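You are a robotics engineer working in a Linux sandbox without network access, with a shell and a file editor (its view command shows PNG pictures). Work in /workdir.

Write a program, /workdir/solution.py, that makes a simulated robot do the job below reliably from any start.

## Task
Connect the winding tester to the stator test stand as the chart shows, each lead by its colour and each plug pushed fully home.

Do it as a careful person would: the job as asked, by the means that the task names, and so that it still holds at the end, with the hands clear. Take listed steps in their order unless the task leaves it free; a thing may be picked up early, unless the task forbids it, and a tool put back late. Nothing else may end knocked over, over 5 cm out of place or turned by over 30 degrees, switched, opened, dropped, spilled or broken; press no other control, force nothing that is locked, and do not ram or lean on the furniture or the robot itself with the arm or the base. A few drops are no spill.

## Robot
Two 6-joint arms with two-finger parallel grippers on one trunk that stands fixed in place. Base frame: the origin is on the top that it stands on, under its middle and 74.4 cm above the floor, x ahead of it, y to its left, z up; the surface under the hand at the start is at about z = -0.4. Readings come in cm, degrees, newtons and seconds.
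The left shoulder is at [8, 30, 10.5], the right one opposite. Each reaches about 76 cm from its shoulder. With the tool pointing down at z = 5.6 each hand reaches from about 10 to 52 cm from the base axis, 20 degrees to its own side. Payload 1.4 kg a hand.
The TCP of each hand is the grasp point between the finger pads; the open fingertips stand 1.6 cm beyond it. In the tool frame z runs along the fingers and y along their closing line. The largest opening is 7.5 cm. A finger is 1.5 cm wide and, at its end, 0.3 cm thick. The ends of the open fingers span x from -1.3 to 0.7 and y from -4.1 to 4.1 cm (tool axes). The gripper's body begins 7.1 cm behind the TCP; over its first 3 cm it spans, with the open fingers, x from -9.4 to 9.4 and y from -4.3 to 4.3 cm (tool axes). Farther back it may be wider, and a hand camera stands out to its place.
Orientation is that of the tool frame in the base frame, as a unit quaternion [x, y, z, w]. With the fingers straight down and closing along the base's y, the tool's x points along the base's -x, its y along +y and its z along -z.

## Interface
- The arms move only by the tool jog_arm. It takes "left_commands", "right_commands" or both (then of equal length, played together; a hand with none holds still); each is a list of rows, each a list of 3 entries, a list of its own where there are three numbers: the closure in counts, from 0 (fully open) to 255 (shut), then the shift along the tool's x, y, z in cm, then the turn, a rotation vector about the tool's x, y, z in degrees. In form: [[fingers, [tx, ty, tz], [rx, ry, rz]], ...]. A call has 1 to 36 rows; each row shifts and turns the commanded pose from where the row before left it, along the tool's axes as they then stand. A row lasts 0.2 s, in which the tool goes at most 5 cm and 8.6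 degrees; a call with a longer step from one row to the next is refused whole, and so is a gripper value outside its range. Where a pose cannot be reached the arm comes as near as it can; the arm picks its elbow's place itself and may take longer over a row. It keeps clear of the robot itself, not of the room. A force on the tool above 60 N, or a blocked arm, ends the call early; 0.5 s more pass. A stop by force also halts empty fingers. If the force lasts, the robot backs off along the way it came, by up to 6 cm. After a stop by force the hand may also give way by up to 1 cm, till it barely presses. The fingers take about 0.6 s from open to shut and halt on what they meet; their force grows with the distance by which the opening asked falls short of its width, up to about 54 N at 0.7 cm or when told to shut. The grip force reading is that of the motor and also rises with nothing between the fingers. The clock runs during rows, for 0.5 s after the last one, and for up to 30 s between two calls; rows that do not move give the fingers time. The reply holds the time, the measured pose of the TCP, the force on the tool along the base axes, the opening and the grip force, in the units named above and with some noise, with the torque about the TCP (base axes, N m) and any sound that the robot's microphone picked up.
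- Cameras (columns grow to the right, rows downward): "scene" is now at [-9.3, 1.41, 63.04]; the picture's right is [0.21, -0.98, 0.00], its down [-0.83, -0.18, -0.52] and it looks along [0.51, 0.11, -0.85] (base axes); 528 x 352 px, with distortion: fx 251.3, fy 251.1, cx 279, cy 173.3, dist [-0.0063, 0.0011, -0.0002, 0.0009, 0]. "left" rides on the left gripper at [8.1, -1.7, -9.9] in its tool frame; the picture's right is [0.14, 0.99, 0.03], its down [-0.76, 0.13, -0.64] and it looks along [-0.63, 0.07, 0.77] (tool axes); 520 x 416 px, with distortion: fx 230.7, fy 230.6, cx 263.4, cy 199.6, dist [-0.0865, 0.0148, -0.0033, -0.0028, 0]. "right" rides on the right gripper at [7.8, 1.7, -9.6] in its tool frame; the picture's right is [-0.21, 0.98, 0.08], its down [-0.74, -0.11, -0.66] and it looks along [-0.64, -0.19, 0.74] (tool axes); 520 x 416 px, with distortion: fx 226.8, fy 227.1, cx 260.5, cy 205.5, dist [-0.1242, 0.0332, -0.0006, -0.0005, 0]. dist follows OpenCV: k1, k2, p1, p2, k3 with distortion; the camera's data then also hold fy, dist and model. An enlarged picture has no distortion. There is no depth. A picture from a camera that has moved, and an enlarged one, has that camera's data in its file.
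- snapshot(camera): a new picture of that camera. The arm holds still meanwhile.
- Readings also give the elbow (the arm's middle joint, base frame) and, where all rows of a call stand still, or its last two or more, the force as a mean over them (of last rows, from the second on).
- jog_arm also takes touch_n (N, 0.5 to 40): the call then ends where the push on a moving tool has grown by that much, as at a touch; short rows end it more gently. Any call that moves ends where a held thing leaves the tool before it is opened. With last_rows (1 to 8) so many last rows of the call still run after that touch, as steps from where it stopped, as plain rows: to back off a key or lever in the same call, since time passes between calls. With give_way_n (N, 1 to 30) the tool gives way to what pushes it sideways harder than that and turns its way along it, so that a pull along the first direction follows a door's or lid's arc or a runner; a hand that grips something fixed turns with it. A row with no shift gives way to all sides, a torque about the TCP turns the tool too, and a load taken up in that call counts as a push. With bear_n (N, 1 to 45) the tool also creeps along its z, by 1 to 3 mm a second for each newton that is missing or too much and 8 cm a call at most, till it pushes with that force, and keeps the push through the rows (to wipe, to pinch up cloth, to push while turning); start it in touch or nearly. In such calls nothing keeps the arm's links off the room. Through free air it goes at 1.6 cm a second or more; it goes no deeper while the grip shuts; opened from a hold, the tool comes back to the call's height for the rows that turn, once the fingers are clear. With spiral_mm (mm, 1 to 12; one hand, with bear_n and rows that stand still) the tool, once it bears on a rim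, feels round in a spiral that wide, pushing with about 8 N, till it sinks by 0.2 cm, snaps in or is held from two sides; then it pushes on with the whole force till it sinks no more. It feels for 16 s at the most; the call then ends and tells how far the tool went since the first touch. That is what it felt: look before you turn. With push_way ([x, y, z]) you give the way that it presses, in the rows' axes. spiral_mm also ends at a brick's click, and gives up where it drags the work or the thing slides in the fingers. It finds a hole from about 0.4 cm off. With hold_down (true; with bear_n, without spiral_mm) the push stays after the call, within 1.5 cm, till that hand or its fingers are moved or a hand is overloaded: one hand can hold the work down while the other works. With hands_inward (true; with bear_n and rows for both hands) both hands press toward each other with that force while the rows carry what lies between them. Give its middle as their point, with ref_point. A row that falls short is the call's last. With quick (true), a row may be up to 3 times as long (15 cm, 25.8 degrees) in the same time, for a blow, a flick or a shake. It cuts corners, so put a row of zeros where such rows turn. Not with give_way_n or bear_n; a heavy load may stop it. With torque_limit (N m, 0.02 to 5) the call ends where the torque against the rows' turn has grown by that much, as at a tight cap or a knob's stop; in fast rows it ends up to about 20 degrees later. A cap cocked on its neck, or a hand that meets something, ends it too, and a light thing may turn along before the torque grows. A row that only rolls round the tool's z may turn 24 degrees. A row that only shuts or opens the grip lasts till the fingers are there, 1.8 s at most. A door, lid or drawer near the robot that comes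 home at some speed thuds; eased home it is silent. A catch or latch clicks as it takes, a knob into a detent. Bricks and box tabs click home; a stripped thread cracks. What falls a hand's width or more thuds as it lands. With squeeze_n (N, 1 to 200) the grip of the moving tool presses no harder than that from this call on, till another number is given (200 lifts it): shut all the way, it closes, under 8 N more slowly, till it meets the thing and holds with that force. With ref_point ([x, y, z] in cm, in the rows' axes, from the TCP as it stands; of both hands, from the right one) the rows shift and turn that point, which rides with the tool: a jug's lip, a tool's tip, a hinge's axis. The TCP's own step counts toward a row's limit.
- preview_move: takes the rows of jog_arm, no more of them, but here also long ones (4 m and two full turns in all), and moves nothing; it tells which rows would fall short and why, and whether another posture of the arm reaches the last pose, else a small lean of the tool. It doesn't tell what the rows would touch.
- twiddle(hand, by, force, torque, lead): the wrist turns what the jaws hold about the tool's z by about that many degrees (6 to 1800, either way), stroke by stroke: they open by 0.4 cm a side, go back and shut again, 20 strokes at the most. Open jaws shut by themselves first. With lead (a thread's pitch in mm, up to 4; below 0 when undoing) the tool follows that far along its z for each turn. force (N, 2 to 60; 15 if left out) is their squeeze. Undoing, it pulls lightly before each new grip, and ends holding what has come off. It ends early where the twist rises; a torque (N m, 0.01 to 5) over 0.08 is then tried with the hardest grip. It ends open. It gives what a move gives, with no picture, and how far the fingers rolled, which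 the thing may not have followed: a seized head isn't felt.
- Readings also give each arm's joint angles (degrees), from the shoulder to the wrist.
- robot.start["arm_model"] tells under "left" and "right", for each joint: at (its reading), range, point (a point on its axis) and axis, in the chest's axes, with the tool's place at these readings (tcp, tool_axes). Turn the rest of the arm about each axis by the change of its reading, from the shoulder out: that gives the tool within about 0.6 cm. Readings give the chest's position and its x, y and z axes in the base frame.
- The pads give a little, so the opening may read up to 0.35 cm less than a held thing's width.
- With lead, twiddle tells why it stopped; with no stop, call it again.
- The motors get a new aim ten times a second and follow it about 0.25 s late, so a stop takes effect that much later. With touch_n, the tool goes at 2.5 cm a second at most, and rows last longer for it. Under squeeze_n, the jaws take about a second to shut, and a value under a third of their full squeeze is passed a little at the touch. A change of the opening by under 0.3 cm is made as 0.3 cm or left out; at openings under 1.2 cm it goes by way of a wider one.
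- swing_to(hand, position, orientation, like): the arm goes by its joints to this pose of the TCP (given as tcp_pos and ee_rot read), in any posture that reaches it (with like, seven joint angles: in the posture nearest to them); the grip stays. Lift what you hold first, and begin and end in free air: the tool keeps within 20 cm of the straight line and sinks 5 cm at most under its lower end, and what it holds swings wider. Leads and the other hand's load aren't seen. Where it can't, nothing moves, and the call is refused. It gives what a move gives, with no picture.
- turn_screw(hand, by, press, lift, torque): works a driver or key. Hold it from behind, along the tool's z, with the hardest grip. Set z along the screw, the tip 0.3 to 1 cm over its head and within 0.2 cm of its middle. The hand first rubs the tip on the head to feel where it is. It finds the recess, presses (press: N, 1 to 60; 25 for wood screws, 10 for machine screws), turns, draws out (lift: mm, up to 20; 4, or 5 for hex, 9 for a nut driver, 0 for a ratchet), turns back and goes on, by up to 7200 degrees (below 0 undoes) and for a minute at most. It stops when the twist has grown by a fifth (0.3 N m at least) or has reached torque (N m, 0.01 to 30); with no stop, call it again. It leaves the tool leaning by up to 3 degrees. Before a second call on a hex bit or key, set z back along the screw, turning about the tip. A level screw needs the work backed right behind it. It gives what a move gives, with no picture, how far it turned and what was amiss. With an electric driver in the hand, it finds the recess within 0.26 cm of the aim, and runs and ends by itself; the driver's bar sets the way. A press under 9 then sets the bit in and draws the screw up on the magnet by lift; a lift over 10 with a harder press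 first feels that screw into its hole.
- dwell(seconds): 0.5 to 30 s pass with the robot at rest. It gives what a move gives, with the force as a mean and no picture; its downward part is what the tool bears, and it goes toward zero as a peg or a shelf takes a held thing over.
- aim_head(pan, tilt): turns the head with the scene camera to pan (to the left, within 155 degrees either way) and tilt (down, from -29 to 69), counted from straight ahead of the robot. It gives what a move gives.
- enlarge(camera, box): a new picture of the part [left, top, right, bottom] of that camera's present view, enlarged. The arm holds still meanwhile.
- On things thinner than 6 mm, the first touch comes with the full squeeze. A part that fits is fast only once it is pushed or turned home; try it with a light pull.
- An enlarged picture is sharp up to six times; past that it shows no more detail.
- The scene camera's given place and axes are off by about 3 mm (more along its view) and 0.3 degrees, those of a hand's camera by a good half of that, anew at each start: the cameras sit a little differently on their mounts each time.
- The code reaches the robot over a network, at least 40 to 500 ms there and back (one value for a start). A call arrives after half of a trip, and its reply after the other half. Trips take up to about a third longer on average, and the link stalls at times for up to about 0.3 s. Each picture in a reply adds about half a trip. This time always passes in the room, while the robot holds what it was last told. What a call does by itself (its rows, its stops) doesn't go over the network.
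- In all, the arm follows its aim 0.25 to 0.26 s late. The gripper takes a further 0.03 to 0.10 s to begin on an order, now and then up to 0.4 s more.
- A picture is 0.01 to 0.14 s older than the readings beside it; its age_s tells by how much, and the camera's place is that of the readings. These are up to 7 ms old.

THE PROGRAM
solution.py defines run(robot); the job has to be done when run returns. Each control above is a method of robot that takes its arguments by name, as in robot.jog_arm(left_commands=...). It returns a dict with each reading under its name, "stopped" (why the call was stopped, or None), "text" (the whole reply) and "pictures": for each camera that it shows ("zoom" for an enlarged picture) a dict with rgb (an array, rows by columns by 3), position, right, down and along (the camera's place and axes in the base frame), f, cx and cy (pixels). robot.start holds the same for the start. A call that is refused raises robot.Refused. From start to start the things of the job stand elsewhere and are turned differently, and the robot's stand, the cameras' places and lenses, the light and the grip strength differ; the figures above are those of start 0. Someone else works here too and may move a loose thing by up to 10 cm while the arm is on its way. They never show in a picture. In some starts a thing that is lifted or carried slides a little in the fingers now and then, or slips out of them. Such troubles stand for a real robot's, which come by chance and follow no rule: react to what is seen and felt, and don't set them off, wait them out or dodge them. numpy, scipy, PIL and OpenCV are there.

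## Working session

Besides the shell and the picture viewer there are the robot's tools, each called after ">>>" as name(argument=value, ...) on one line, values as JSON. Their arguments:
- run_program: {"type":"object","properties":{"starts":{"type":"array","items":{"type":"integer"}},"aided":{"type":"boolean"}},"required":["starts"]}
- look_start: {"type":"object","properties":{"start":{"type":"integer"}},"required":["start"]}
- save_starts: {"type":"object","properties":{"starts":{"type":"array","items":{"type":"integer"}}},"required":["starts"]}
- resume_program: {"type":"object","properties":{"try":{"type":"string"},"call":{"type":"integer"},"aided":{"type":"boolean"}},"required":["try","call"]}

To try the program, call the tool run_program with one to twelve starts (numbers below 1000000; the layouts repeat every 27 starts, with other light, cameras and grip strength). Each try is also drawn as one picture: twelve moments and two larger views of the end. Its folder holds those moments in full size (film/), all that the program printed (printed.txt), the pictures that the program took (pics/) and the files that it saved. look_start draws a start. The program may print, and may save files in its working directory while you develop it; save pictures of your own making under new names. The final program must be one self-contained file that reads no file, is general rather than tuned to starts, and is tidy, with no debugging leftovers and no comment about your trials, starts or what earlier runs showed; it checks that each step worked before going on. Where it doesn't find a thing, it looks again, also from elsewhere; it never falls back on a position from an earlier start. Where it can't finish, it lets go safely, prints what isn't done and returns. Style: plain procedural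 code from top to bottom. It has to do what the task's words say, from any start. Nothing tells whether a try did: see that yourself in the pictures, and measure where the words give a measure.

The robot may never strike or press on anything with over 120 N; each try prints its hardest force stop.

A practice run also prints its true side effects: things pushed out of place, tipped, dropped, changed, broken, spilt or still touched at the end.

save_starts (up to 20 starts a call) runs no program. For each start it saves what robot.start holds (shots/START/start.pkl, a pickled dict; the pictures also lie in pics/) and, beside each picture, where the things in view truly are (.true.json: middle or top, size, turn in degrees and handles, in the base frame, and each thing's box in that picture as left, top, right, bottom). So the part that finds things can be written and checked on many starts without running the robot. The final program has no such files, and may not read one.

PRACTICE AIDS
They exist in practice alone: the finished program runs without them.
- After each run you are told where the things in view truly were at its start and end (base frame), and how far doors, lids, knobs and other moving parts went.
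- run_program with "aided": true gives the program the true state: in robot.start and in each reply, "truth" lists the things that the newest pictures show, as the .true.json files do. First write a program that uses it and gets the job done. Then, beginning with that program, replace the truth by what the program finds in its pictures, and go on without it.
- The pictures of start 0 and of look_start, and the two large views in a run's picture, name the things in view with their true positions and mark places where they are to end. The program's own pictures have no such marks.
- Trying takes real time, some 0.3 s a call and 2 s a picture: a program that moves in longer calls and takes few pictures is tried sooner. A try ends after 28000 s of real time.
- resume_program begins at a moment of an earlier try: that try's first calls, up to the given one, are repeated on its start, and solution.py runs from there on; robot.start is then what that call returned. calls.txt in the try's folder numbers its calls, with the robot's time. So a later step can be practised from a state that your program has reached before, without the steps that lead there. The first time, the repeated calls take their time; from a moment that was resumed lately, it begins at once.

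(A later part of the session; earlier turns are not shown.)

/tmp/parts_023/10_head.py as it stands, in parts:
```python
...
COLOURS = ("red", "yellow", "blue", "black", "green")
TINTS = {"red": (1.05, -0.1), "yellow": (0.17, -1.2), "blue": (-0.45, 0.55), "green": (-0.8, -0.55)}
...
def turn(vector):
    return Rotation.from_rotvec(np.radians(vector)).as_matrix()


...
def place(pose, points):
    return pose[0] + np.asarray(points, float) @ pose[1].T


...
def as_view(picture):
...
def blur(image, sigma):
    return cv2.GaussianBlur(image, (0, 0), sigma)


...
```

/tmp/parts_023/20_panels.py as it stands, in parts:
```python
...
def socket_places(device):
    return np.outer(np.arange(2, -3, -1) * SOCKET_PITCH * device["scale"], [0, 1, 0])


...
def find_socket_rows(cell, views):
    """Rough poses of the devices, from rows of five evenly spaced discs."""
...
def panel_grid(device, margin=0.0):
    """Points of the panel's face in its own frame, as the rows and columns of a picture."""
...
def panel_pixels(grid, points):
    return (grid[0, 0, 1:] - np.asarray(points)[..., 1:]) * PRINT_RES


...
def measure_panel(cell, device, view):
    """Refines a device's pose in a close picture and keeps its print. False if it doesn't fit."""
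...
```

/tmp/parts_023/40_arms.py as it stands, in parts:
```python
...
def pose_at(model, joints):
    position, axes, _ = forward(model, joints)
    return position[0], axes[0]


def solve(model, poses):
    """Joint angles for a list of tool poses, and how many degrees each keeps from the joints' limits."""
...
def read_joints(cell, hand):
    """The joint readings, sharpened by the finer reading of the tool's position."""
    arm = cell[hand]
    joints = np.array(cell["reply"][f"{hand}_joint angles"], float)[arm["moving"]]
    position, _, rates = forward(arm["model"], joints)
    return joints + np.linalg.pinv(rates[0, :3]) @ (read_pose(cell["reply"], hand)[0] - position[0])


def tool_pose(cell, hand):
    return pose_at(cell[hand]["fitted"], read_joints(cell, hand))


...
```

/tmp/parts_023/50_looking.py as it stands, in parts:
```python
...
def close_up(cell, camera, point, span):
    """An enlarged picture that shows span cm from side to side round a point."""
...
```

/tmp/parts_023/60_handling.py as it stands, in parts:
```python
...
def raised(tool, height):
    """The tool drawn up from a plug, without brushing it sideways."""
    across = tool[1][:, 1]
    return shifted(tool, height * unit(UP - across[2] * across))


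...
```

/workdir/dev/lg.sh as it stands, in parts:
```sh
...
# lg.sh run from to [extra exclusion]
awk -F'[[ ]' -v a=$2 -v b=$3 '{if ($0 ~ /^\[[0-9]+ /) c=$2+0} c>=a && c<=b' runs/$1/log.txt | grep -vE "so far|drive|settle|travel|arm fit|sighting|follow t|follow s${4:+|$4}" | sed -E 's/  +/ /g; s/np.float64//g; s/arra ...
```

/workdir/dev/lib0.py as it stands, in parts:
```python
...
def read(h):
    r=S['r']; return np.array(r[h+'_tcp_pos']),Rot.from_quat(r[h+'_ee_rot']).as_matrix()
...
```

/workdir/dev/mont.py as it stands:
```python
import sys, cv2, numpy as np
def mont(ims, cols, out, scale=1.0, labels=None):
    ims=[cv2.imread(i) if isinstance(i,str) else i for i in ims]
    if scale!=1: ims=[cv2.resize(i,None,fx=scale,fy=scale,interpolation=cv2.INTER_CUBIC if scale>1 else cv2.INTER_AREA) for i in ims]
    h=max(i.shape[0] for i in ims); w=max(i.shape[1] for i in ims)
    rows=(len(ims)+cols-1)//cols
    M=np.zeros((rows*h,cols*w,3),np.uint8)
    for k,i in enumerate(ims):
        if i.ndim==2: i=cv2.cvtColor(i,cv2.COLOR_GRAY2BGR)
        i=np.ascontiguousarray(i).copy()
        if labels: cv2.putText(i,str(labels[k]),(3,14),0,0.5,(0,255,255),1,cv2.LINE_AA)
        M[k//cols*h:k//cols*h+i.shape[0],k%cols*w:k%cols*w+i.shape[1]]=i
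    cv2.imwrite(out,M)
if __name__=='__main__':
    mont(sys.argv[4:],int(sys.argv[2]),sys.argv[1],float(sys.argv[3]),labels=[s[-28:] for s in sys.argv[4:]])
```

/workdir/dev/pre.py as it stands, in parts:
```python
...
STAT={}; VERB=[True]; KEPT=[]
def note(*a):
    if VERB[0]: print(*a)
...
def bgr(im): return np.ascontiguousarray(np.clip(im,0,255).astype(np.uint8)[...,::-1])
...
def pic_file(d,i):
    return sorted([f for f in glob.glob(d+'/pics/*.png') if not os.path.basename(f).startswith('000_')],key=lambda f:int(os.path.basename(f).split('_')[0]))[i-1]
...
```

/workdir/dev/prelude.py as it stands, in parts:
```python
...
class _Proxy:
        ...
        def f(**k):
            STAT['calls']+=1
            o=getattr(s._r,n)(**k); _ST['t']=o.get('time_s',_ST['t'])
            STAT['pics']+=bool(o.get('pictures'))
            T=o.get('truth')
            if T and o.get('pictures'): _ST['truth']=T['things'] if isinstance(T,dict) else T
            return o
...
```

View /workdir/view/m3.png

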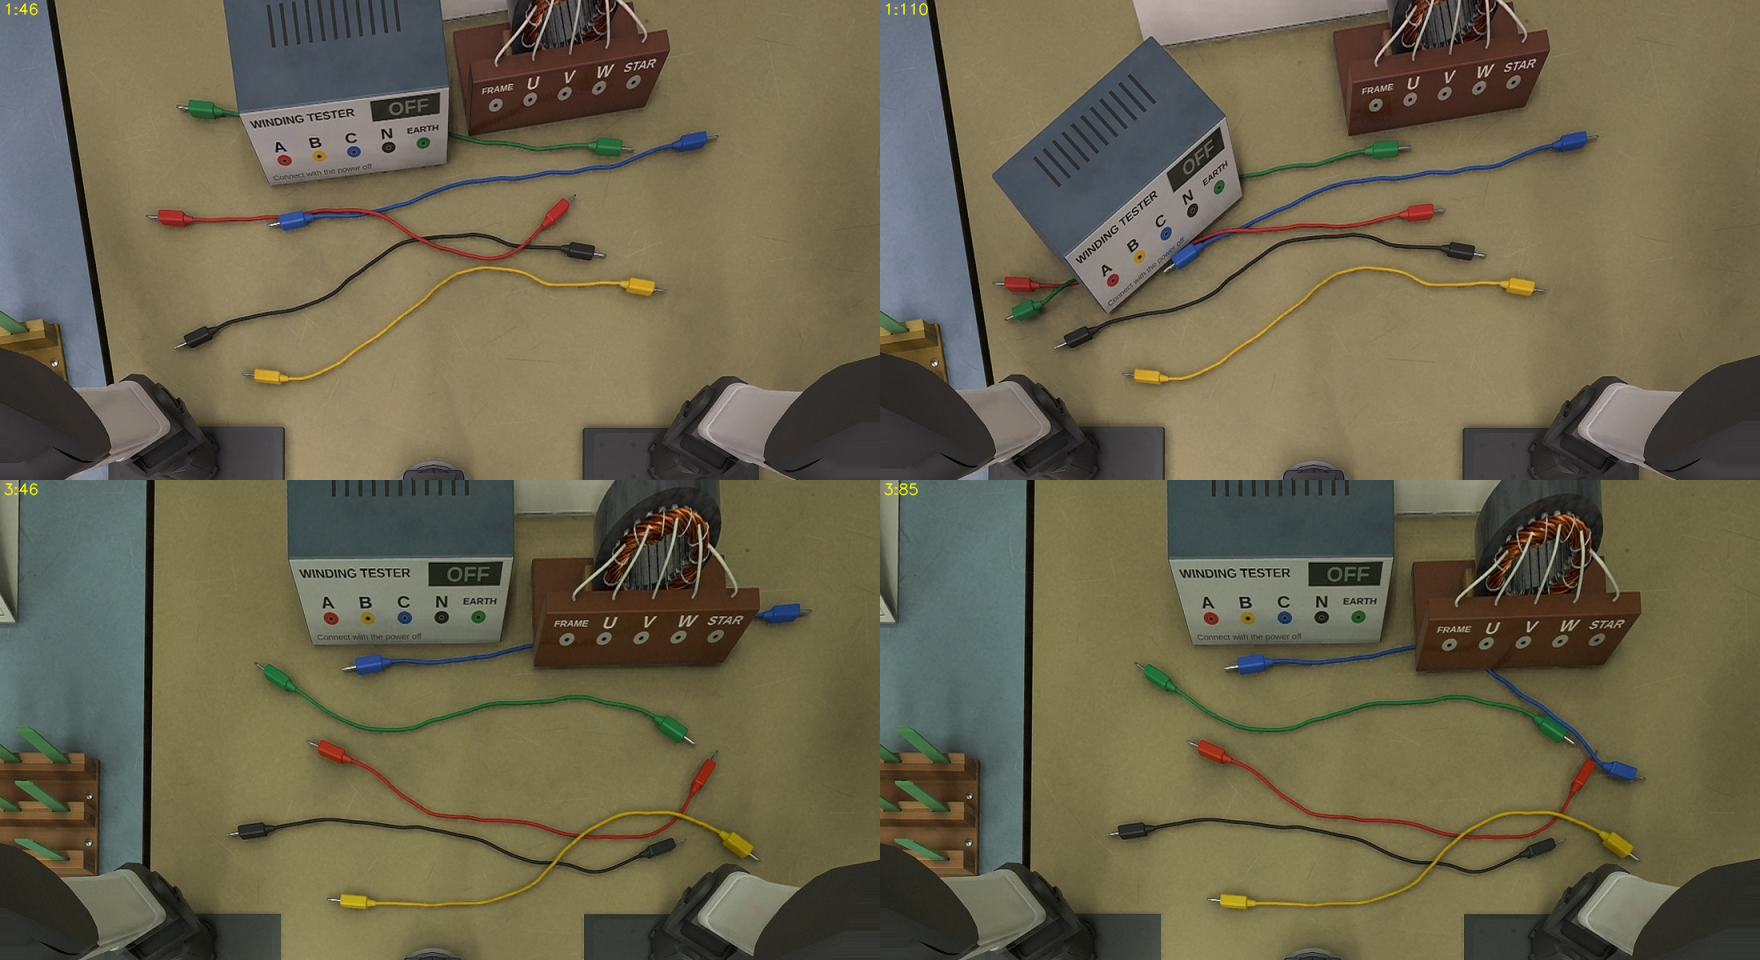

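```bash
cd /workdir && f(){ awk -F'[[ ]' -v a=$2 -v b=$3 '{if ($0 ~ /^\[[0-9]+ /) c=$2+0} c>=a && c<=b' runs/$1/log.txt | grep -vE "settle|hold |hands|seat" | sed -E 's/  +/ /g; s/np.float64//g' | cut -c1-190; }; f 023_start0 136 150; echo; f 023_start3 718 731 | grep -v "sight yellow 0.[58]0 [-3]\|0 -*15 off"; echo; f 023_start6 796 800; f 023_start0 580 583;  f 023_start0 598 599
```

```text
[136 199s] candidate green [ 31.19 -26.92 0.13] -96.55 1.27 0.81
[136 199s] ready? [ 1. -7.75] 1.62
[136 199s] grip [((1.3920000715255738), 'left', array([[ 0., 42., 0., 0.]]))]
[136 199s] == PLUG green stand left left fwd
[136 199s] travel left 1.25 6 11.41 [ 31.31 -25.88 6.85]
[137 214s] drive l 36 q [ 62. 62. 29. 50. 67. -25.] lead [ 0.3 3.01 -5.15 1.7 -0.76 -0.17] tcp [30.63, -26.45, 8.0] F [-5.0, 8.8, -1.6] w 3.55
[138 214s] sight green 2.00 0 0 off [0.8 0.22 0.13] [ 1.25 -3.09 1.12] 0.90
[139 216s] drive l 6 q [ 63. 63. 33. 45. 67. -24.] lead [ 0.54 1.68 -0.94 -0.22 0.26 0.76] tcp [30.1, -27.52, 5.07] F [-0.4, 2.1, 1.2] w 3.55
[140 218s] drive l 5 q [ 63. 63. 33. 45. 67. -24.] lead [ 0.26 1.82 -2.71 1.41 0.08 0.11] tcp [30.33, -27.38, 4.96] F [-0.3, 1.4, 1.0] w 3.55
[141 220s] drive l 5 q [ 63. 64. 31. 46. 67. -24.] lead [ 0.62 1.84 -1.96 1.26 -0.08 0.09] tcp [30.19, -27.64, 5.06] F [-5.3, 10.4, -1.9] w 3.55
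[142 220s] sight green 0.80 0 0 off [-0.24 -0.26 0.08] [-0.16 -1.66 0.01] 0.89
[143 222s] drive l 8 q [ 63. 61. 42. 39. 67. -23.] lead [ 0.45 -0.14 0.89 -1.93 -0.4 0.64] tcp [29.74, -27.18, 2.73] F [5.1, -7.2, 4.9] w 2.57
[144 224s] drive l 5 q [ 63. 61. 42. 38. 67. -23.] lead [ 0.18 0.97 0.37 -1.61 -0.11 0. ] tcp [29.88, -27.08, 2.66] F [1.0, -2.6, 4.7] w 2.55
[145 226s] drive l 5 q [ 63. 61. 42. 37. 67. -23.] lead [ 0.58 1.67 -1.74 0.07 0.01 -0. ] tcp [29.97, -27.82, 2.83] F [-1.3, 3.7, 1.8] w 2.57
[146 226s] sight green 0.50 0 0 off [ 0.08 -0.2 -0.02] [-0.2 -0.91 2.01] 0.81
[146 226s] rel [0.21 0.45 0.13] [-1.3, 3.7, 1.8]
[147 228s] drive l 4 q [ 63. 62. 41. 36. 67. -23.] lead [ 0.59 1.24 -1.13 0.51 0.1 0. ] tcp [30.1, -28.1, 2.87] F [-5.2, 8.8, -0.5] w 1.28
[148 229s] drive l 2 q [ 63. 62. 41. 36. 67. -23.] lead [ 0.25 0.63 -0.32 0.06 0.01 -0.01] tcp [30.3, -28.01, 2.89] F [3.7, -4.8, 1.9] w 1.28
[149 230s] drive l 2 q [ 63. 62. 41. 36. 67. -24.] lead [ 0.17 0.73 -1.32 0.91 -0.02 0.02] tcp [30.43, -27.96, 2.88] F [-0.9, 1.6, 0.8] w 1.28
[150 232s] drive l 4 q [ 63. 62. 41. 36. 67. -23.] lead [ 0.15 0.78 -1.42 0.98 -0.01 0.01] tcp [30.41, -27.96, 2.88] F [-3.8, 6.2, -1.4] w 2.57
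[150 232s] SETBACK green
[150 232s] #### ROUND 3 {'tester': {'green': True}, 'stand': {}}
[150 232s] travel left 0.00 6 10.20 [26. 42. 25.]

[718 987s] drive l 2 q [ 58. 7. 106. 66. 104. 93.] lead [ 0.03 -0.77 -1.54 1.53 -0.01 0.2 ] tcp [22.07, 4.1, 7.7] F [0.4, 0.0, -2.7] w 1.27
[718 987s] spot [22. 4. 0.37] 30.00 0.08 0.52
[718 987s] travel left 1.02 0 21.55 [21.53 3.73 7.38]
[719 989s] drive l 2 q [ 59. 7. 106. 67. 104. 90.] lead [ 0.16 0.44 -1.57 0.11 0.02 -1.46] tcp [21.35, 3.92, 7.9] F [-2.4, 3.5, -1.7] w 1.27
[720 990s] drive l 4 q [ 59. 8. 110. 62. 104. 90.] lead [-0.41 0.92 0.02 -0.46 0.01 -0.38] tcp [21.39, 4.13, 5.88] F [-0.8, 0.2, 1.9] w 1.27
[721 992s] drive l 4 q [ 59. 11. 115. 55. 104. 89.] lead [-0.53 0.92 0.44 -1.3 0.12 -0.67] tcp [21.45, 4.17, 2.4] F [-1.4, 0.7, 5.6] w 1.27
[722 993s] drive l 4 q [ 59. 11. 115. 55. 104. 89.] lead [-0.59 0.97 0.45 -1.34 0.19 -0.56] tcp [21.4, 4.15, 2.43] F [-0.2, -0.4, -0.2] w 1.76
[723 995s] drive l 7 q [ 67. 12. 116. 56. 117. 98.] lead [ 0.05 0.81 -1.14 0.63 0.63 0.51] tcp [20.96, 4.18, 2.0] F [-1.0, 3.9, -0.4] w 1.76
[724 995s] sight yellow 0.80 0 0 off [0.11 0.4 0.05] [ 0.12 -0.03 8.39] 0.85
[725 998s] drive l 4 q [ 67. 12. 116. 56. 117. 98.] lead [ 0.13 0.81 -1.11 0.65 0.64 0.6 ] tcp [21.0, 4.18, 2.01] F [1.0, 0.3, -0.1] w 2.58
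[726 1000s] drive l 7 q [ 67. 9. 107. 69. 117. 98.] lead [ 0.06 -0.72 -1.54 0.5 0.02 0.18] tcp [20.97, 4.33, 7.31] F [0.1, 1.2, -2.7] w 2.58
[726 1000s] SETBACK yellow
[726 1000s] #### ROUND 12 {'tester': {'green': True, 'red': True, 'black': True}, 'stand': {'green': True, 'red': True, 'black': True}}
[726 1000s] travel left 0.00 0 15.55 [26. 42. 25.]
[727 1003s] drive l 14 q [-31. -24. 96. 72. 89. 0.] lead [-0.15 0.16 -1.16 0.99 -0.66 -0.69] tcp [26.0, 42.01, 25.82] F [-0.2, -1.3, -2.9] w 2.58
[728 1003s] follow tester (0, 0) [44.06 3.27 0.61] {'calls': 728, 'pics': 308, 'marks': 60, 'kept': 54, 'good': 54, 'med': 0.002, 'merit': np.float32(0.8524824), 'round': 12}
[729 1003s] follow stand (0, 0) [ 41.2 -25.05 2.01] {'calls': 729, 'pics': 309, 'marks': 18, 'kept': 15, 'good': 15, 'med': 0.004, 'merit': np.float32(0.8524824), 'round': 12}

[796 1211s] candidate yellow [ 15.29 -26.19 0.12] -125.97 1.27 0.89
[796 1211s] ready? [-2.17 -7.75] 4.22
[796 1211s] grip [((1.00467747259606), 'left', array([[ 0., 14., 0., 0.]]))]
[796 1211s] ready? [-4.07 -7.75] 2.90
[796 1211s] grip [((-1.0959777493390233), 'left', array([[ 0. , 42. , 0. , -0.8]]))]
[796 1211s] == PLUG yellow tester left left fwd
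[796 1211s] travel left 0.00 0 11.22 [13.15 20.33 6.98]
[797 1220s] drive l 13 q [ 53. -35. 140. 78. 101. 102.] lead [-0.48 -0.22 0.9 -0.13 0.66 0.06] tcp [12.2, 19.81, 6.98] F [3.1, 1.0, 1.5] w 3.60
[798 1220s] sight yellow 2.00 0 0 off [-0.42 0.15 0.31] [ 0.51 -1.25 -0.63] 0.90
[799 1222s] SAYS left hand out of reach, approached as far as the arm can: row 2 (row 2: the arm would meet the robot's body; short by 0.9 cm and 0.0 degrees)
[799 1222s] TAKE FAILED unseen
[799 1222s] SETBACK yellow
[799 1222s] #### ROUND 12 {'tester': {'blue': True, 'red': True, 'green': True, 'black': True}, 'stand': {'blue': True, 'red': True, 'green': True, 'black': True}}
[799 1222s] travel left 0.00 0 17.09 [26. 42. 25.]
[800 1224s] drive l 12 q [-32. -23. 97. 71. 86. -0.] lead [-0.32 -0.29 0.14 -1.13 -0.68 -0.67] tcp [26.63, 41.39, 24.97] F [-2.0, -2.5, -3.5] w 3.60
[580 895s] drive l 6 q [ 76. 32. 88. 25. 61. -32.] lead [ 0.64 -1.73 -0.9 -1.01 0. 0.2 ] tcp [12.97, -20.47, 4.98] F [0.0, 0.3, -2.9] w 3.57
[581 896s] SAYS left hand out of reach, approached as far as the arm can: row 2 (row 2: the arm would meet the robot's body; short by 0.8 cm and 1.0 degrees)
[582 896s] sight black 0.80 0 0 off [ 0.02 -0.15 0.07] [ 2.76 -2.5 0.82] 0.80
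[583 898s] SAYS left hand out of reach, approached as far as the arm can: row 2 (row 2: the arm would meet the robot's body; short by 0.4 cm and 0.0 degrees)
[598 923s] sight black 2.00 0 0 off [1.15 0.09 0.23] [ 3.79 -3.85 0.58] 0.71
[598 923s] sight black 2.00 30 0 off [1.15 0.09 0.22] [ 3.71 -3.87 0.56] 0.71
[598 923s] sight black 2.00 -30 0 off [1.15 0.09 0.23] [ 3.75 -3.85 0.57] 0.71
[598 923s] sight black 2.00 0 15 off [-1.63 -0.22 -0.08] [-6.81 -1.6 10.91] 0.34
[598 923s] sight black 2.00 0 -15 off [-0.66 0.34 -0.12] [ 3.88 0.11 -9.08] 0.21
[599 925s] SAYS left hand out of reach, approached as far as the arm can: row 4 (row 4: the arm would meet the robot's body; short by 1.0 cm and 0.0 degrees)
[599 925s] TAKE FAILED unseen
[599 925s] SETBACK black
[599 925s] #### ROUND 12 {'tester': {'green': True, 'blue': True, 'red': True, 'black': True}, 'stand': {'green': True, 'blue': True, 'red': True}}
[599 925s] travel left 0.00 0 18.11 [26. 42. 25.]
```

```bash
cd /workdir && grep -l preview dev/* runs/*/calls.txt 2>/dev/null | head; cat dev/pre.py | head -40; cat dev/g5.py; python3 - <<'E'
import pickle,numpy as np
s=pickle.load(open('/workdir/shots/6/start.pkl','rb'))
m=s['arm_model']['left']; print({k:m[k] for k in m})
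E
```

```text
dev/e7.py
runs/003_start0/calls.txt
runs/010_start0/calls.txt
import pickle,sys,json,os,glob,time
sys.path.insert(0,'/workdir/dev')
import numpy as np, cv2
from mont import mont
np.set_printoptions(precision=2,suppress=True,linewidth=200)
STAT={}; VERB=[True]; KEPT=[]
def note(*a):
    if VERB[0]: print(*a)
def keep(kind,**k): KEPT.append(dict(k,kind=kind))
for f in sorted(glob.glob('/workdir/parts/*.py')): exec(compile(open(f).read(),f,'exec'))
def bgr(im): return np.ascontiguousarray(np.clip(im,0,255).astype(np.uint8)[...,::-1])
def draw_fit(k,size=240,span=3.2,gain=1.0):
    v=k['view']; c=project(v,k['pose'][0]); per=v['f'][0]/((k['pose'][0]-v['pose'][0])@v['pose'][1][:,2]); z=size/(2*span*per)
    M=np.array([[z,0,size/2-z*c[0]],[0,z,size/2-z*c[1]]])
    im=bgr(255*(np.clip(cv2.warpAffine(v['image'],M,(size,size),flags=cv2.INTER_CUBIC),0,255)/255)**gain); T=lambda p:tuple(((np.asarray(p)*z+M[:,2])*16).round().astype(int).tolist())
    pts,_=outline(v,k['pose'],plug_cloud(k['scale']))
    for p in project(v,place(k['pose'],pts)): cv2.circle(im,T(p),8,(255,255,255),-1,cv2.LINE_AA,4)
    for p,w in zip(k['edges'],k['weight']):
        if w>.3: cv2.circle(im,T(p),8,(255,0,255),-1,cv2.LINE_AA,4)
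    cv2.circle(im,T(project(v,place(k['pose'],[(PLUG_HALF[0]+PIN_LENGTH)*k['scale'],0,0]))),32,(255,255,0),1,cv2.LINE_AA,4)
    return im
def load_run(d):
    K=pickle.load(open(d+'/kept.pkl','rb'))
    return K
def pic_file(d,i):
    return sorted([f for f in glob.glob(d+'/pics/*.png') if not os.path.basename(f).startswith('000_')],key=lambda f:int(os.path.basename(f).split('_')[0]))[i-1]
def with_image(d,v):
    if 'image' not in v: v['image']=cv2.imread(pic_file(d,v['id']))[...,::-1].astype(np.float32)
    return v
def keep_map(image): pass
def checkpoint(cell): pass
def amend(**k): KEPT[-1].update(k)
exec(open('/workdir/dev/pre.py').read())
d='runs/022_start0'; cell=pickle.load(open(sorted(glob.glob(d+'/cell_*'),key=len)[0],'rb'))
im=cv2.imread(sorted(glob.glob(d+'/map_*'))[0])[...,::-1].astype(np.float32); cell['maps']={c:likeness(blur(im,1),c) for c in COLOURS}
for colour in COLOURS[:3]:
  for dev,plug in zip(open_devices(cell,colour),sorted([p for _,p in likely_plugs(cell,colour)[:2]],key=lambda p:-p[0][1])):
    VERB[0]=False; t=time.time(); m,hand,grip,plugger=plan_end(cell,dev,colour,plug); print(colour,plug[0],heading(plug[1][:,0]).round(),hand,plugger,grip and grip[1][1,1].round(),round(time.time()-t,1)); VERB[0]=True
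    if grip:
        t=time.time(); cell[hand]['held']=invert(grip); sp=free_spots(cell,colour,plug); choose_spot(cell,hand,sp,plugger,[plugging_grip(cell)],0); cell[hand]['held']=None; print(round(time.time()-t,1))
print(pinned_lead(cell))
{'at': [0.54, 25.52, 0.0, 72.6, 82.74, 89.31, 0.78], 'range': [[-148.0, 173.0], [-88.0, 118.0], [0.0, 0.0], [2.0, 175.0], [-88.0, 88.0], [2.0, 178.0], [-118.0, 118.0]], 'point': [[6.0, 30.0, -4.09], [8.0, 29.98, 0.0], [8.0, 29.98, 0.0], [19.37, 29.87, 23.83], [44.47, 29.63, 26.31], [48.31, 29.6, 18.85], [44.31, 29.59, 15.38]], 'axis': [[0.0, 0.0, -1.0], [0.0095, 1.0, 0.0], [0.0, 0.0, 0.0], [0.0095, 1.0, 0.0], [0.0095, 1.0, 0.0], [0.9998, -0.0095, -0.0151], [0.0152, 0.012, 0.9998]], 'slides': [False, False, False, False, False, False, False], 'tcp': [39.71, 29.42, 2.35], 'tool_axes': [[-0.9999, -0.0042, 0.0152], [-0.0044, 0.9999, -0.0119], [-0.0152, -0.012, -0.9998]]}
```

```bash
cd /workdir && cat dev/e7.py | head -30; grep -h -m4 -iE "reach|short" runs/010_start0/printed.txt runs/003_start0/printed.txt runs/010_start0/log.txt 2>/dev/null | cut -c1-400; python3 - <<'E'
exec(open('/workdir/dev/pre.py').read())
cell=pickle.load(open(sorted(glob.glob('runs/023_start0/cell_*'),key=lambda f:abs(int(f.split('_')[-1][:-4])-150))[0],'rb'))
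arm=cell['left']; t=tool_pose(cell,'left'); print(t[0],read_joints(cell,'left'))
for h in (0,1,2,3,4,5,5.5,7): print(h,solve(arm['fitted'],[raised(t,h)]))
cell=pickle.load(open(sorted(glob.glob('runs/023_start3/cell_*'),key=lambda f:abs(int(f.split('_')[-1][:-4])-726))[0],'rb'))
arm=cell['left']; t=pose_at(arm['fitted'],np.array([67,12,116,56,117,98.])); print(t[0])
for y in (0,8): print(solve(arm['fitted'],[(t[0],turn([0,0,y])@t[1]@turn([0,-14,0]))]))
E
```

```text
def probe(cell,h,tag):
    arm=cell[h]; middle,rock=arm['aim'],3.0*np.array([1,1,-1,1,1,1]); b=[]
    for way in (1,-1):
        drive(cell,h,[middle-way*rock/2,middle+way*rock],pace=1.,rest=3); b.append(arm['aim']-read_joints(cell,h))
    drive(cell,h,[middle])
    note(tag,'q',middle.round(),'bias',np.mean(b,0),'half',np.abs(b[0]-b[1])/2)
def run(robot):
    cell={'robot':robot,'reply':robot.start,'table':-0.55,'devices':{},'lenses':{}}
    for h in HANDS: cell[h]=new_arm(robot.start,h)
    for h in HANDS: park(cell,h)
    h='right'; arm=cell[h]
    go=lambda p,yaw,tilt,**k: drive(cell,h,solve(arm['model'],[(np.array(p,float),hand_axes(yaw,tilt))])[0],rest=2,**k)
    note(robot.preview_move(right_commands=[[0,[0,0,0],[0,0,0]]]))
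    note(robot.preview_move(right_commands=[[0,[-100,0,0],[0,0,0]]])['text'])
    probe(cell,h,'park')
    go([28,-25,8],0,0); probe(cell,h,'A')
    go([28,-25,8],-70,0); probe(cell,h,'yaw')
    go([33,-14,6],-6,40); probe(cell,h,'tilt')
    go([28,-25,8],0,0); probe(cell,h,'A')
    set_fingers(cell,h,0); probe(cell,h,'shut')
    set_fingers(cell,h,2); probe(cell,h,'open')
    for z in (1,0,-1,-2):
        go([31,-22,3],0,0); go([31,-22,z],0,0,pace=.5); note(z,cell['reply']['right_tcp_pos'],cell['reply']['right_mean force'])
        drive(cell,h,[],rest=3); note(z,cell['reply']['right_tcp_pos'],cell['reply']['right_mean force'])
        go([28,-25,8],0,0); probe(cell,h,'pressed')
== prev ['stopped', 'text', 'left hand would fall short', 'truth', 'pictures'] []
left hand would fall short: row 1 (row 1: joint 4 at its end (1 is at the shoulder); short by 11.7 cm and 0.0 degrees; no clear posture reaches the last pose from here; it does with the tool turned by [0.0, -30.0, 0.0] degrees about the base axes)
[5 8s] {'stopped': None, 'text': 'every row is in reach', 'every row is in reach': '', 'pictures': {}}
[6 8s] right hand would fall short: row 1 (row 1: joint 4 at its end (1 is at the shoulder); short by 93.7 cm and 0.0 degrees; no clear posture reaches the last pose from here)
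[ 31.81 -26.86   1.71] [ 62.81  61.79  41.29  36.19  67.4  -23.5 ]
0 (array([[ 62.81,  61.79,  41.3 ,  36.19,  67.4 , -23.5 ]]), array([39.3]))
1 (array([[ 62.83,  61.85,  38.91,  38.51,  67.41, -23.49]]), array([36.91]))
2 (array([[ 62.84,  62.15,  36.06,  41.06,  67.41, -23.48]]), array([34.06]))
3 (array([[ 62.86,  62.79,  32.52,  43.95,  67.42, -23.46]]), array([30.52]))
4 (array([[ 62.87,  64.03,  27.8 ,  47.43,  67.43, -23.45]]), array([25.8]))
5 (array([[ 62.89,  67.13,  19.3 ,  52.84,  67.44, -23.44]]), array([17.3]))
5.5 (array([[ 62.9 ,  68.16,  16.1 ,  54.95,  67.45, -23.42]]), array([-90.]))
7 (array([[ 62.92,  64.9 ,  19.53,  54.8 ,  67.46, -23.41]]), array([-90.]))
[20.7   4.26  1.24]
(array([[ 74.41,  16.95, 113.43,  62.01, 129.69, 108.83]]), array([9.17]))
(array([[ 73.79,  20.48, 109.03,  68.57, 127.75, 117.94]]), array([0.06]))
```

```bash
cd /workdir && python3 - <<'E'
import re,glob,collections
P=collections.defaultdict(list); S=collections.defaultdict(list); H=[]
for d in glob.glob('runs/02[23]_start*'):
    col=None
    for l in open(d+'/log.txt'):
        w=re.sub(r'[][(),]|array',' ',l).split()[2:]
        if not w: continue
        if w[0]=='held': col=w[1]; H.append((float(w[2]),float(w[4]),float(w[5])))
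        if w[0]=='pitch': P[col].append((float(w[2])))
        if w[0]=='seat' and '023' in d: S[w[2],w[1],w[3]].append((float(w[4]),float(w[5])))
for c in P: print(c,sorted(round(x,1) for x in P[c]))
print(sorted(h[0] for h in H)); print(sorted(h[1] for h in H)[::6], min(h[2] for h in H))
import numpy as np
for k in sorted(S): a=np.array(S[k]); print(k,len(a),'out',np.percentile(a[:,0],[0,10,50,90,100]).round(2),'q',np.percentile(a[:,1],[0,10,50]).round(2))
E
python3 - <<'E'
import sys; sys.path.insert(0,'/workdir/dev')
from mont import mont
import cv2
mont([cv2.imread(f'/workdir/shots/{s}/pics/000_scene.png')[40:260,130:480] for s in (1,28,3,30,4,31)],2,'/workdir/view/m2.png',2.0,[1,28,3,30,4,31])
E
```

```text
green [2.8, 4.1, 4.3, 5.4, 6.2, 7.8, 8.9, 10.9]
blue [4.1, 4.4, 4.5, 6.1, 7.0, 7.2, 8.4, 9.7, 10.5]
red [0.3, 0.5, 6.3, 7.5, 8.6, 9.1, 9.3, 10.3, 10.6, 10.8, 11.0, 11.5, 11.7, 12.3, 15.1, 17.8]
black [0.3, 2.4, 4.8, 5.9, 7.0, 12.2, 13.5, 18.8]
yellow [3.2, 3.7, 6.1, 8.5, 8.7, 11.4]
[-1.14, -1.02, -0.57, -0.31, -0.24, -0.23, -0.23, -0.16, -0.15, -0.14, -0.13, -0.13, -0.11, -0.11, -0.1, -0.09, -0.09, -0.08, -0.08, -0.07, -0.07, -0.07, -0.06, -0.05, -0.04, -0.04, -0.03, -0.02, -0.02, -0.0, 0.03, 0.04, 0.05, 0.06, 0.06, 0.1, 0.1, 0.12, 0.13, 0.16, 0.17, 0.18, 0.21, 0.28, 0.38, 0.52, 1.11]
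[-0.13, -0.05, -0.03, -0.02, -0.01, -0.0, 0.03, 0.09] 0.47
('black', 'stand', 'True') 21 out [0.07 0.07 0.1  0.14 0.14] q [0.27 0.28 0.34]
('black', 'tester', 'False') 1 out [0.29 0.29 0.29 0.29 0.29] q [0.43 0.43 0.43]
('black', 'tester', 'True') 29 out [0.06 0.06 0.09 0.23 0.24] q [0.33 0.34 0.45]
('blue', 'stand', 'False') 1 out [-0.03 -0.03 -0.03 -0.03 -0.03] q [0.02 0.02 0.02]
('blue', 'stand', 'True') 38 out [0.08 0.09 0.1  0.14 0.17] q [0.44 0.46 0.46]
('blue', 'tester', 'True') 36 out [0.1  0.1  0.11 0.12 0.13] q [0.38 0.4  0.43]
('green', 'stand', 'True') 47 out [0.08 0.09 0.11 0.14 0.17] q [0.45 0.46 0.46]
('green', 'tester', 'True') 53 out [0.05 0.08 0.11 0.12 0.15] q [0.33 0.33 0.44]
('red', 'stand', 'False') 1 out [1. 1. 1. 1. 1.] q [0. 0. 0.]
('red', 'stand', 'True') 29 out [0.1  0.12 0.13 0.14 0.21] q [0.26 0.42 0.45]
('red', 'tester', 'True') 42 out [0.09 0.09 0.1  0.12 0.15] q [0.35 0.39 0.44]
('yellow', 'stand', 'False') 1 out [-0.6 -0.6 -0.6 -0.6 -0.6] q [0.02 0.02 0.02]
('yellow', 'stand', 'True') 5 out [0.04 0.06 0.1  0.1  0.1 ] q [0.23 0.29 0.38]
('yellow', 'tester', 'True') 11 out [0.1  0.11 0.13 0.15 0.16] q [0.41 0.42 0.46]
```

View /workdir/view/m2.png

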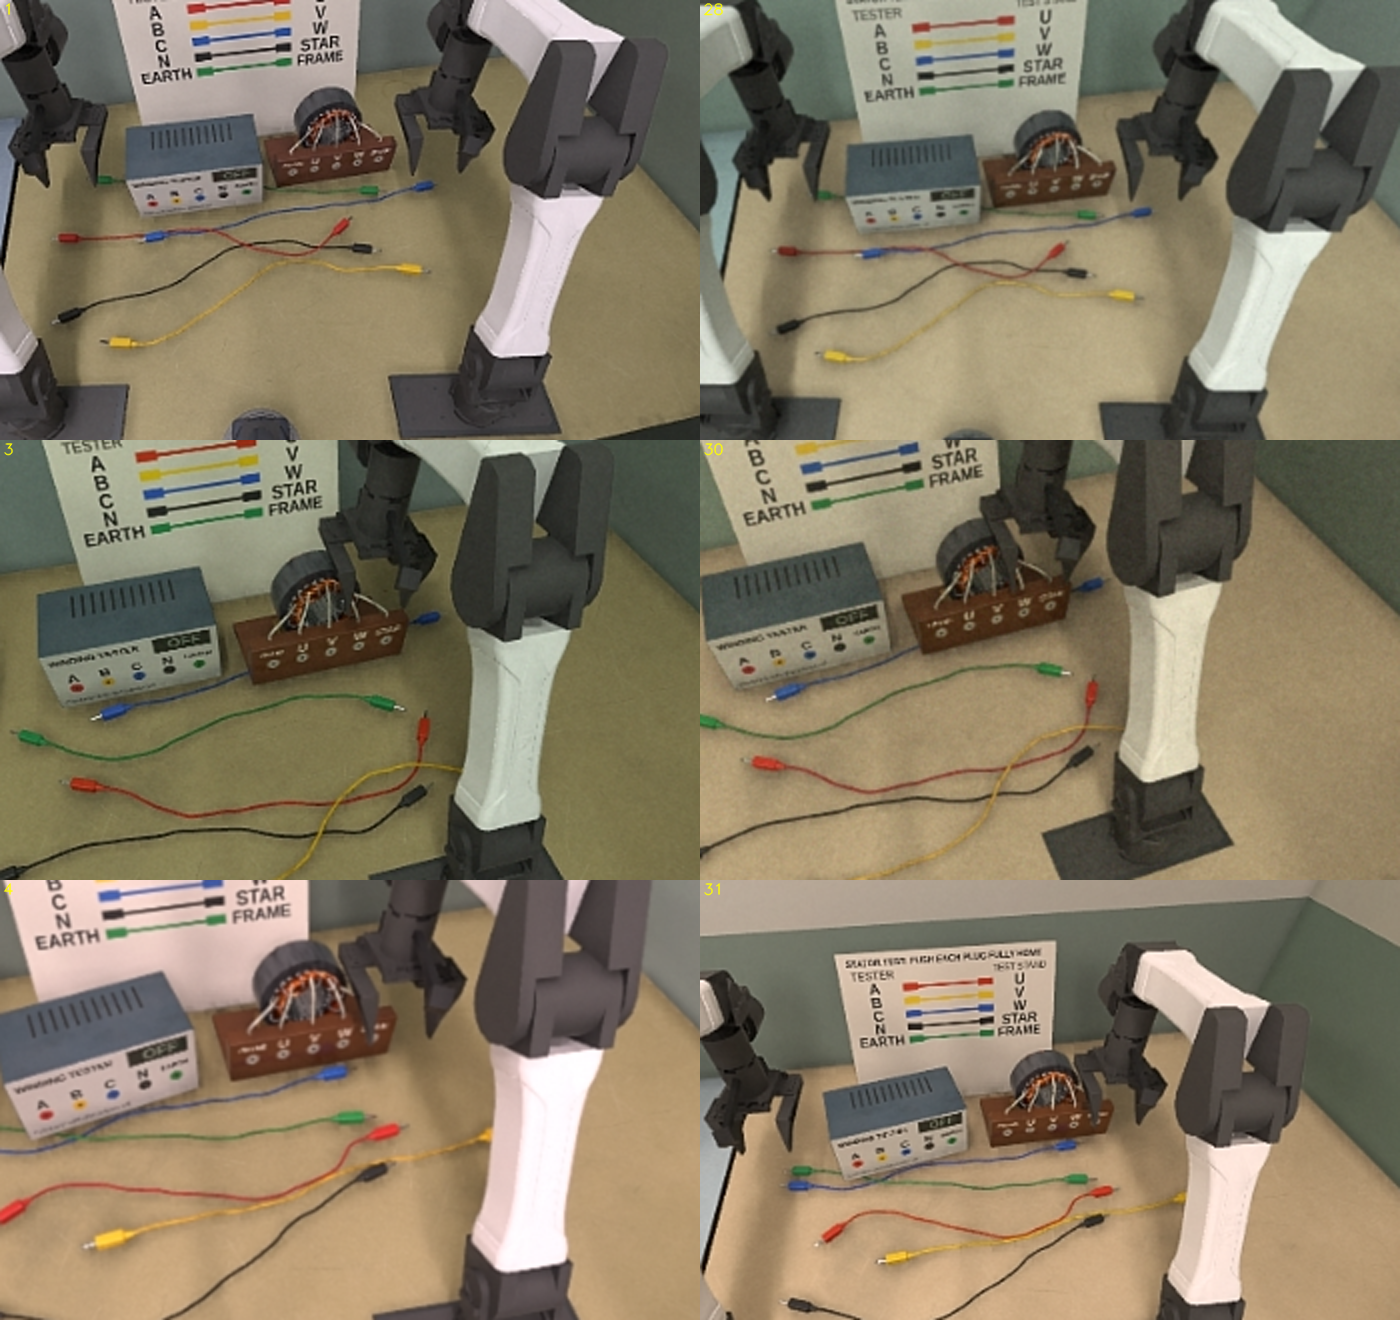

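```bash
cd /workdir && ls -d runs/005* | tr '\n' ' '; ls runs | sed 's/_start.*//' | uniq -c | tr '\n' ' '; python3 - <<'E'
import pickle
L=pickle.load(open('/workdir/runs/005_start4/log.pkl','rb'))
for e in L:
    if e[0] in('zoom','pic'): print(e[0],e[1],e[2] if not isinstance(e[2],dict) else '',end=' | ')
print([ {k:v for k,v in e[3].items() if k!='rgb'} for e in L if e[0]=='zoom'][0])
E
```

```text
runs/005_start0 runs/005_start1 runs/005_start10 runs/005_start11 runs/005_start14 runs/005_start22 runs/005_start23 runs/005_start3 runs/005_start4 runs/005_start5 runs/005_start7 runs/005_start9       1 003       1 004      12 005       1 006       1 007       1 008       1 009       1 010       1 011       1 012       1 013       1 014       1 015       4 016       8 017       2 018       3 019       6 020       4 021       4 022       5 023 pic scene scene | zoom tile scene | zoom tile scene | zoom tile scene | zoom tile scene | zoom tile scene | zoom tile scene | zoom tester scene | zoom stand scene | zoom chart scene | pic panel left | pic panel left | pic panel left | pic panel left | pic panel left | pic panel left | pic panel left | pic panel right | pic panel right | pic panel right | pic panel right | pic panel right | pic panel right | pic panel right | {'position': array([-8.780e+00,  1.000e-02,  6.347e+01]), 'right': array([ 0.0013, -1.    ,  0.    ]), 'down': array([-0.8183, -0.0011, -0.5747]), 'along': array([ 5.747e-01,  7.000e-04, -8.183e-01]), 'f': 850.1, 'cx': 548.5, 'cy': 232.4, 'age_s': 0.047}
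```

```bash
cd /workdir && cat > dev/sv.py <<'E'
def survey_data(d):
    L=[e for e in pickle.load(open(d+'/log.pkl','rb')) if e[0] in('pic','zoom')]; out={}
    for i,e in enumerate(L[:10]):
        out.setdefault(e[1],[]).append(as_view({**e[3],'rgb':cv2.imread(pic_file(d,i+1))[...,::-1]}))
    cell={'table':-0.55,'lenses':{'scene':out['scene'][0]}}
    cell['devices']=find_socket_rows(cell,out['tile'])
    for k,dev in cell['devices'].items(): measure_panel(cell,dev,out[k][0])
    cell['scale']=np.mean([x['scale'] for x in cell['devices'].values()])
    return cell,out
E
python3 - <<'E'
exec(open('/workdir/dev/pre.py').read()); exec(open('/workdir/dev/sv.py').read()); VERB[0]=False
ims=[]
for s in (0,4,22):
    cell,V=survey_data(f'runs/005_start{s}')
    c=bgr(V['chart'][0]['image']); print(c.shape)
    ims+= [cv2.resize(bgr(V['scene'][0]['image']),(528,352)),cv2.resize(c,(528,352))]
    p=np.zeros((400,528,3),np.uint8); a,b=[bgr(cell['devices'][k]['print']) for k in('tester','stand')]; p[:a.shape[0],:a.shape[1]]=a; p[230:230+b.shape[0],:b.shape[1]]=b; ims.append(p)
mont(ims,3,'view/m2.png',1,None)
E
```

```text
(354, 528, 3)
(354, 528, 3)
(354, 528, 3)
```

View /workdir/view/m2.png

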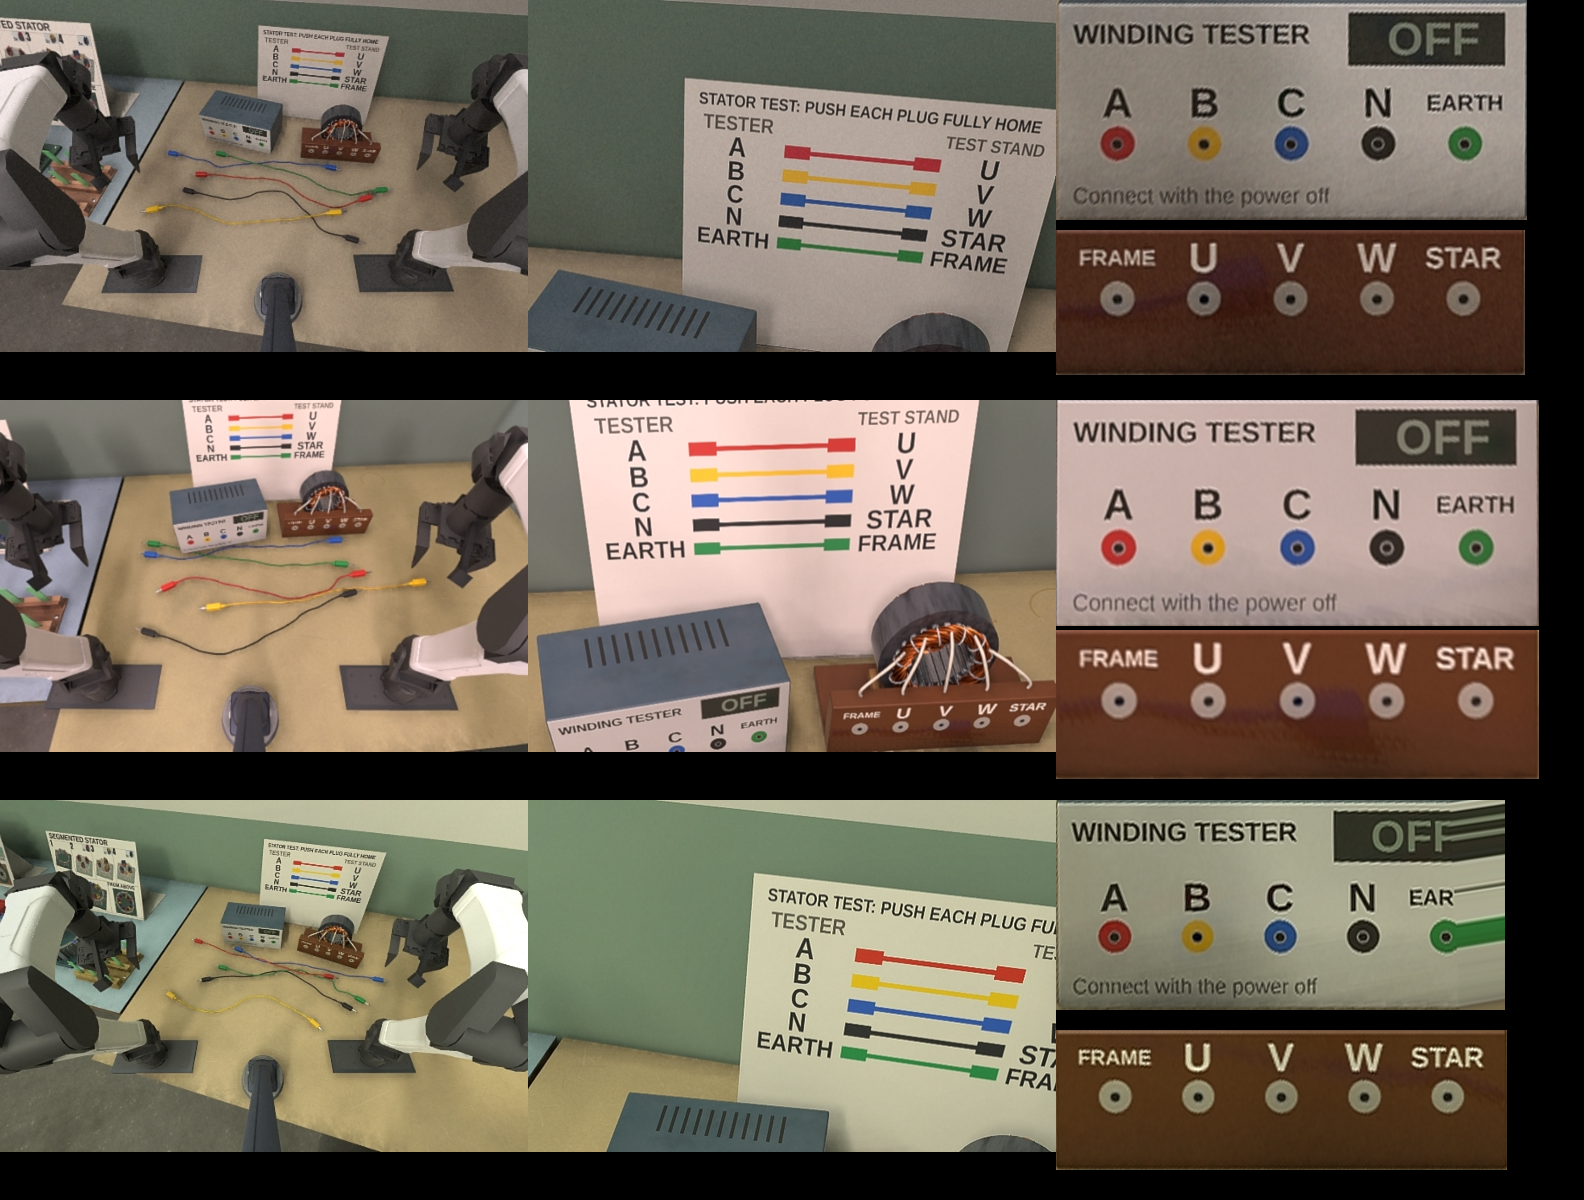

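```bash
cd /workdir && cat > parts/55_chart.py <<'E'
# ---------------------------------------------------------------- the chart

def drawn_leads(view):
    """The five leads drawn on the chart, from the top down, as the middles of their halves and their tints; or None."""
    image = np.log(blur(view["image"], 0.6) + 8)
    ink = cv2.morphologyEx(image, cv2.MORPH_CLOSE, np.ones((25, 25))) - image
    patches, _ = ndimage.label(ink.max(-1) > 0.3, np.ones((3, 3)))
    bars = []
    for patch in np.nonzero(np.bincount(patches.ravel())[1:] > 150)[0] + 1:
        pixels = np.argwhere(patches == patch)[:, ::-1]
        spreads, ways = np.linalg.eigh(np.cov(pixels.T))
        along = (pixels - pixels.mean(0)) @ ways[:, 1] * np.sign(ways[0, 1])
        if 100 < spreads[1] / (spreads[0] + 0.1) < 900 and abs(ways[0, 1]) > 0.8 and along.std() > 0.31 * np.ptp(along):
            red, green, blue = np.percentile(ink[patches == patch], 70, axis=0)
            bars.append(([pixels[along < 0].mean(0), pixels[along > 0].mean(0)], (green - red, green - blue)))
    for ends, _ in bars:
        near = [bar for bar in bars if np.abs(np.subtract(bar[0], ends)).max() < 0.7 * np.linalg.norm(ends[1] - ends[0])]
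        if len(near) == len(COLOURS):
            return [np.array(part) for part in zip(*sorted(near, key=lambda bar: bar[0][0][1]))]
    return None


def word_shape(ink):
    """The word that crosses the middle of a picture of ink, cut out and brought to a standard size."""
    ink = (ink - np.percentile(ink, 30)) / (np.percentile(ink, 99) - np.percentile(ink, 30) + 1e-6)
    patches, _ = ndimage.label(ink > 0.5, np.ones((3, 3)))
    middle = patches[len(ink) // 3:-len(ink) // 3]
    letters = np.setdiff1d(middle, np.r_[0, middle[:, 0], middle[:, -1]])
    left, top, wide, high = cv2.boundingRect(np.isin(patches, letters).astype(np.uint8))
    word = ink[top:top + max(high, 2), left:left + max(wide, 2)]
    shape = blur(cv2.resize(word, (64, 16), interpolation=cv2.INTER_AREA), 1.0).ravel()
    return (shape - shape.mean()) / (np.linalg.norm(shape - shape.mean()) + 1e-6)


def socket_names(device):
    """The shapes of the words over a device's sockets."""
    grey = device["print"].mean(-1)
    ink = -grey if device["kind"] == "tester" else grey
    corners = socket_places(device)[:, None] + device["scale"] * np.array([[0, 2.35, 3.2], [0, -2.35, 1.05]])
    return np.array([word_shape(ink[top:bottom, left:right]) for (left, top), (right, bottom)
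                     in panel_pixels(panel_grid(device), corners).round().astype(int)])


def chart_names(view, ends):
    """The shapes of the words to the left and to the right of the drawn leads."""
    flat = np.array([[[200 + 55 * side, 15 + 30 * row] for side in (-1, 1)] for row in range(len(ends))])
    warp = cv2.findHomography(ends.reshape(-1, 2), flat.reshape(-1, 2).astype(float))[0]
    rows = np.split(-cv2.warpPerspective(view["image"].mean(-1), warp, (400, 30 * len(ends)),
                                         borderMode=cv2.BORDER_REPLICATE), len(ends))
    STAT["flat"] = -np.concatenate(rows)  #DBG
    return [np.array([word_shape(row[:, part]) for row in rows]) for part in (slice(0, 122), slice(278, 400))]


def read_chart(cell):
    """Notes for both devices which socket the chart gives to each colour. False if it can't be read from here."""
    for y in (-5, 15, -25, 35, -45):
        view = close_up(cell, "scene", np.array([68.0, y, 15.0]), 70)
        leads = drawn_leads(view)
        if not leads:
            continue
        middle = place(view["pose"], 100 * np.r_[(leads[0].mean((0, 1)) - view["centre"]) / view["f"], 1])
        view = close_up(cell, "scene", middle, 450 * np.linalg.norm(np.diff(leads[0][0], axis=0)) / view["f"][0])
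        leads = drawn_leads(view)
        if leads and match_names(cell, view, *leads):
            return True
    return False


def match_names(cell, view, ends, shades):
    """Pairs the chart's rows with colours, and its words with those on the panels. False if they don't fit."""
    colours = linear_sum_assignment(cdist(shades, [TINTS.get(colour, (0, 0)) for colour in COLOURS]))[1]
    columns = chart_names(view, ends)
    for device in cell["devices"].values():
        alike = max((column @ socket_names(device).T for column in columns), key=lambda each: each.max(1).sum())
        rows, sockets = linear_sum_assignment(alike, maximize=True)
        note("chart", device["kind"], colours, sockets, alike[rows, sockets], np.sort(alike, axis=1)[:, -2].max())  #DBG
        if alike[rows, sockets].min() < 0.6:
            return False
        device["sockets"] = {COLOURS[colour]: socket for colour, socket in zip(colours, sockets)}
    return True


E
python3 - <<'E'
exec(open('/workdir/dev/pre.py').read()); exec(open('/workdir/dev/sv.py').read())
ims=[]
for s in (0,1,3,4,5,7,9,10,11,14,22,23):
    VERB[0]=False; cell,V=survey_data(f'runs/005_start{s}'); VERB[0]=True
    L=drawn_leads(V['chart'][0]); print(s,bool(L),L and match_names(cell,V['chart'][0],*L))
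    if L: ims.append(cv2.cvtColor(STAT['flat'].astype(np.uint8),cv2.COLOR_GRAY2BGR))
mont(ims,4,'view/m2.png',1,None)
E
```

```text
chart tester [0 1 2 3 4] [0 1 2 3 4] [0.99 0.97 0.97 0.96 0.97] 0.58491
chart stand [0 1 2 3 4] [1 2 3 4 0] [0.98 0.85 0.98 0.94 0.95] 0.24000251
0 True True
chart stand [0 1 2 3 4] [1 2 3 4 0] [0.95 0.99 0.97 0.91 0.96] 0.23350218
chart tester [0 1 2 3 4] [0 1 2 3 4] [0.98 0.97 0.98 0.97 0.97] 0.5710616
1 True TrueTraceback (most recent call last):
  File "<stdin>", line 5, in <module>
  File "/workdir/parts/55_chart.py", line 74, in match_names
    alike = max((column @ socket_names(device).T for column in columns), key=lambda each: each.max(1).sum())
  File "/workdir/parts/55_chart.py", line 74, in <genexpr>
    alike = max((column @ socket_names(device).T for column in columns), key=lambda each: each.max(1).sum())
                          ~~~~~~~~~~~~^^^^^^^^
  File "/workdir/parts/55_chart.py", line 37, in socket_names
    grey = device["print"].mean(-1)
           ~~~~~~^^^^^^^^^
KeyError: 'print'
```

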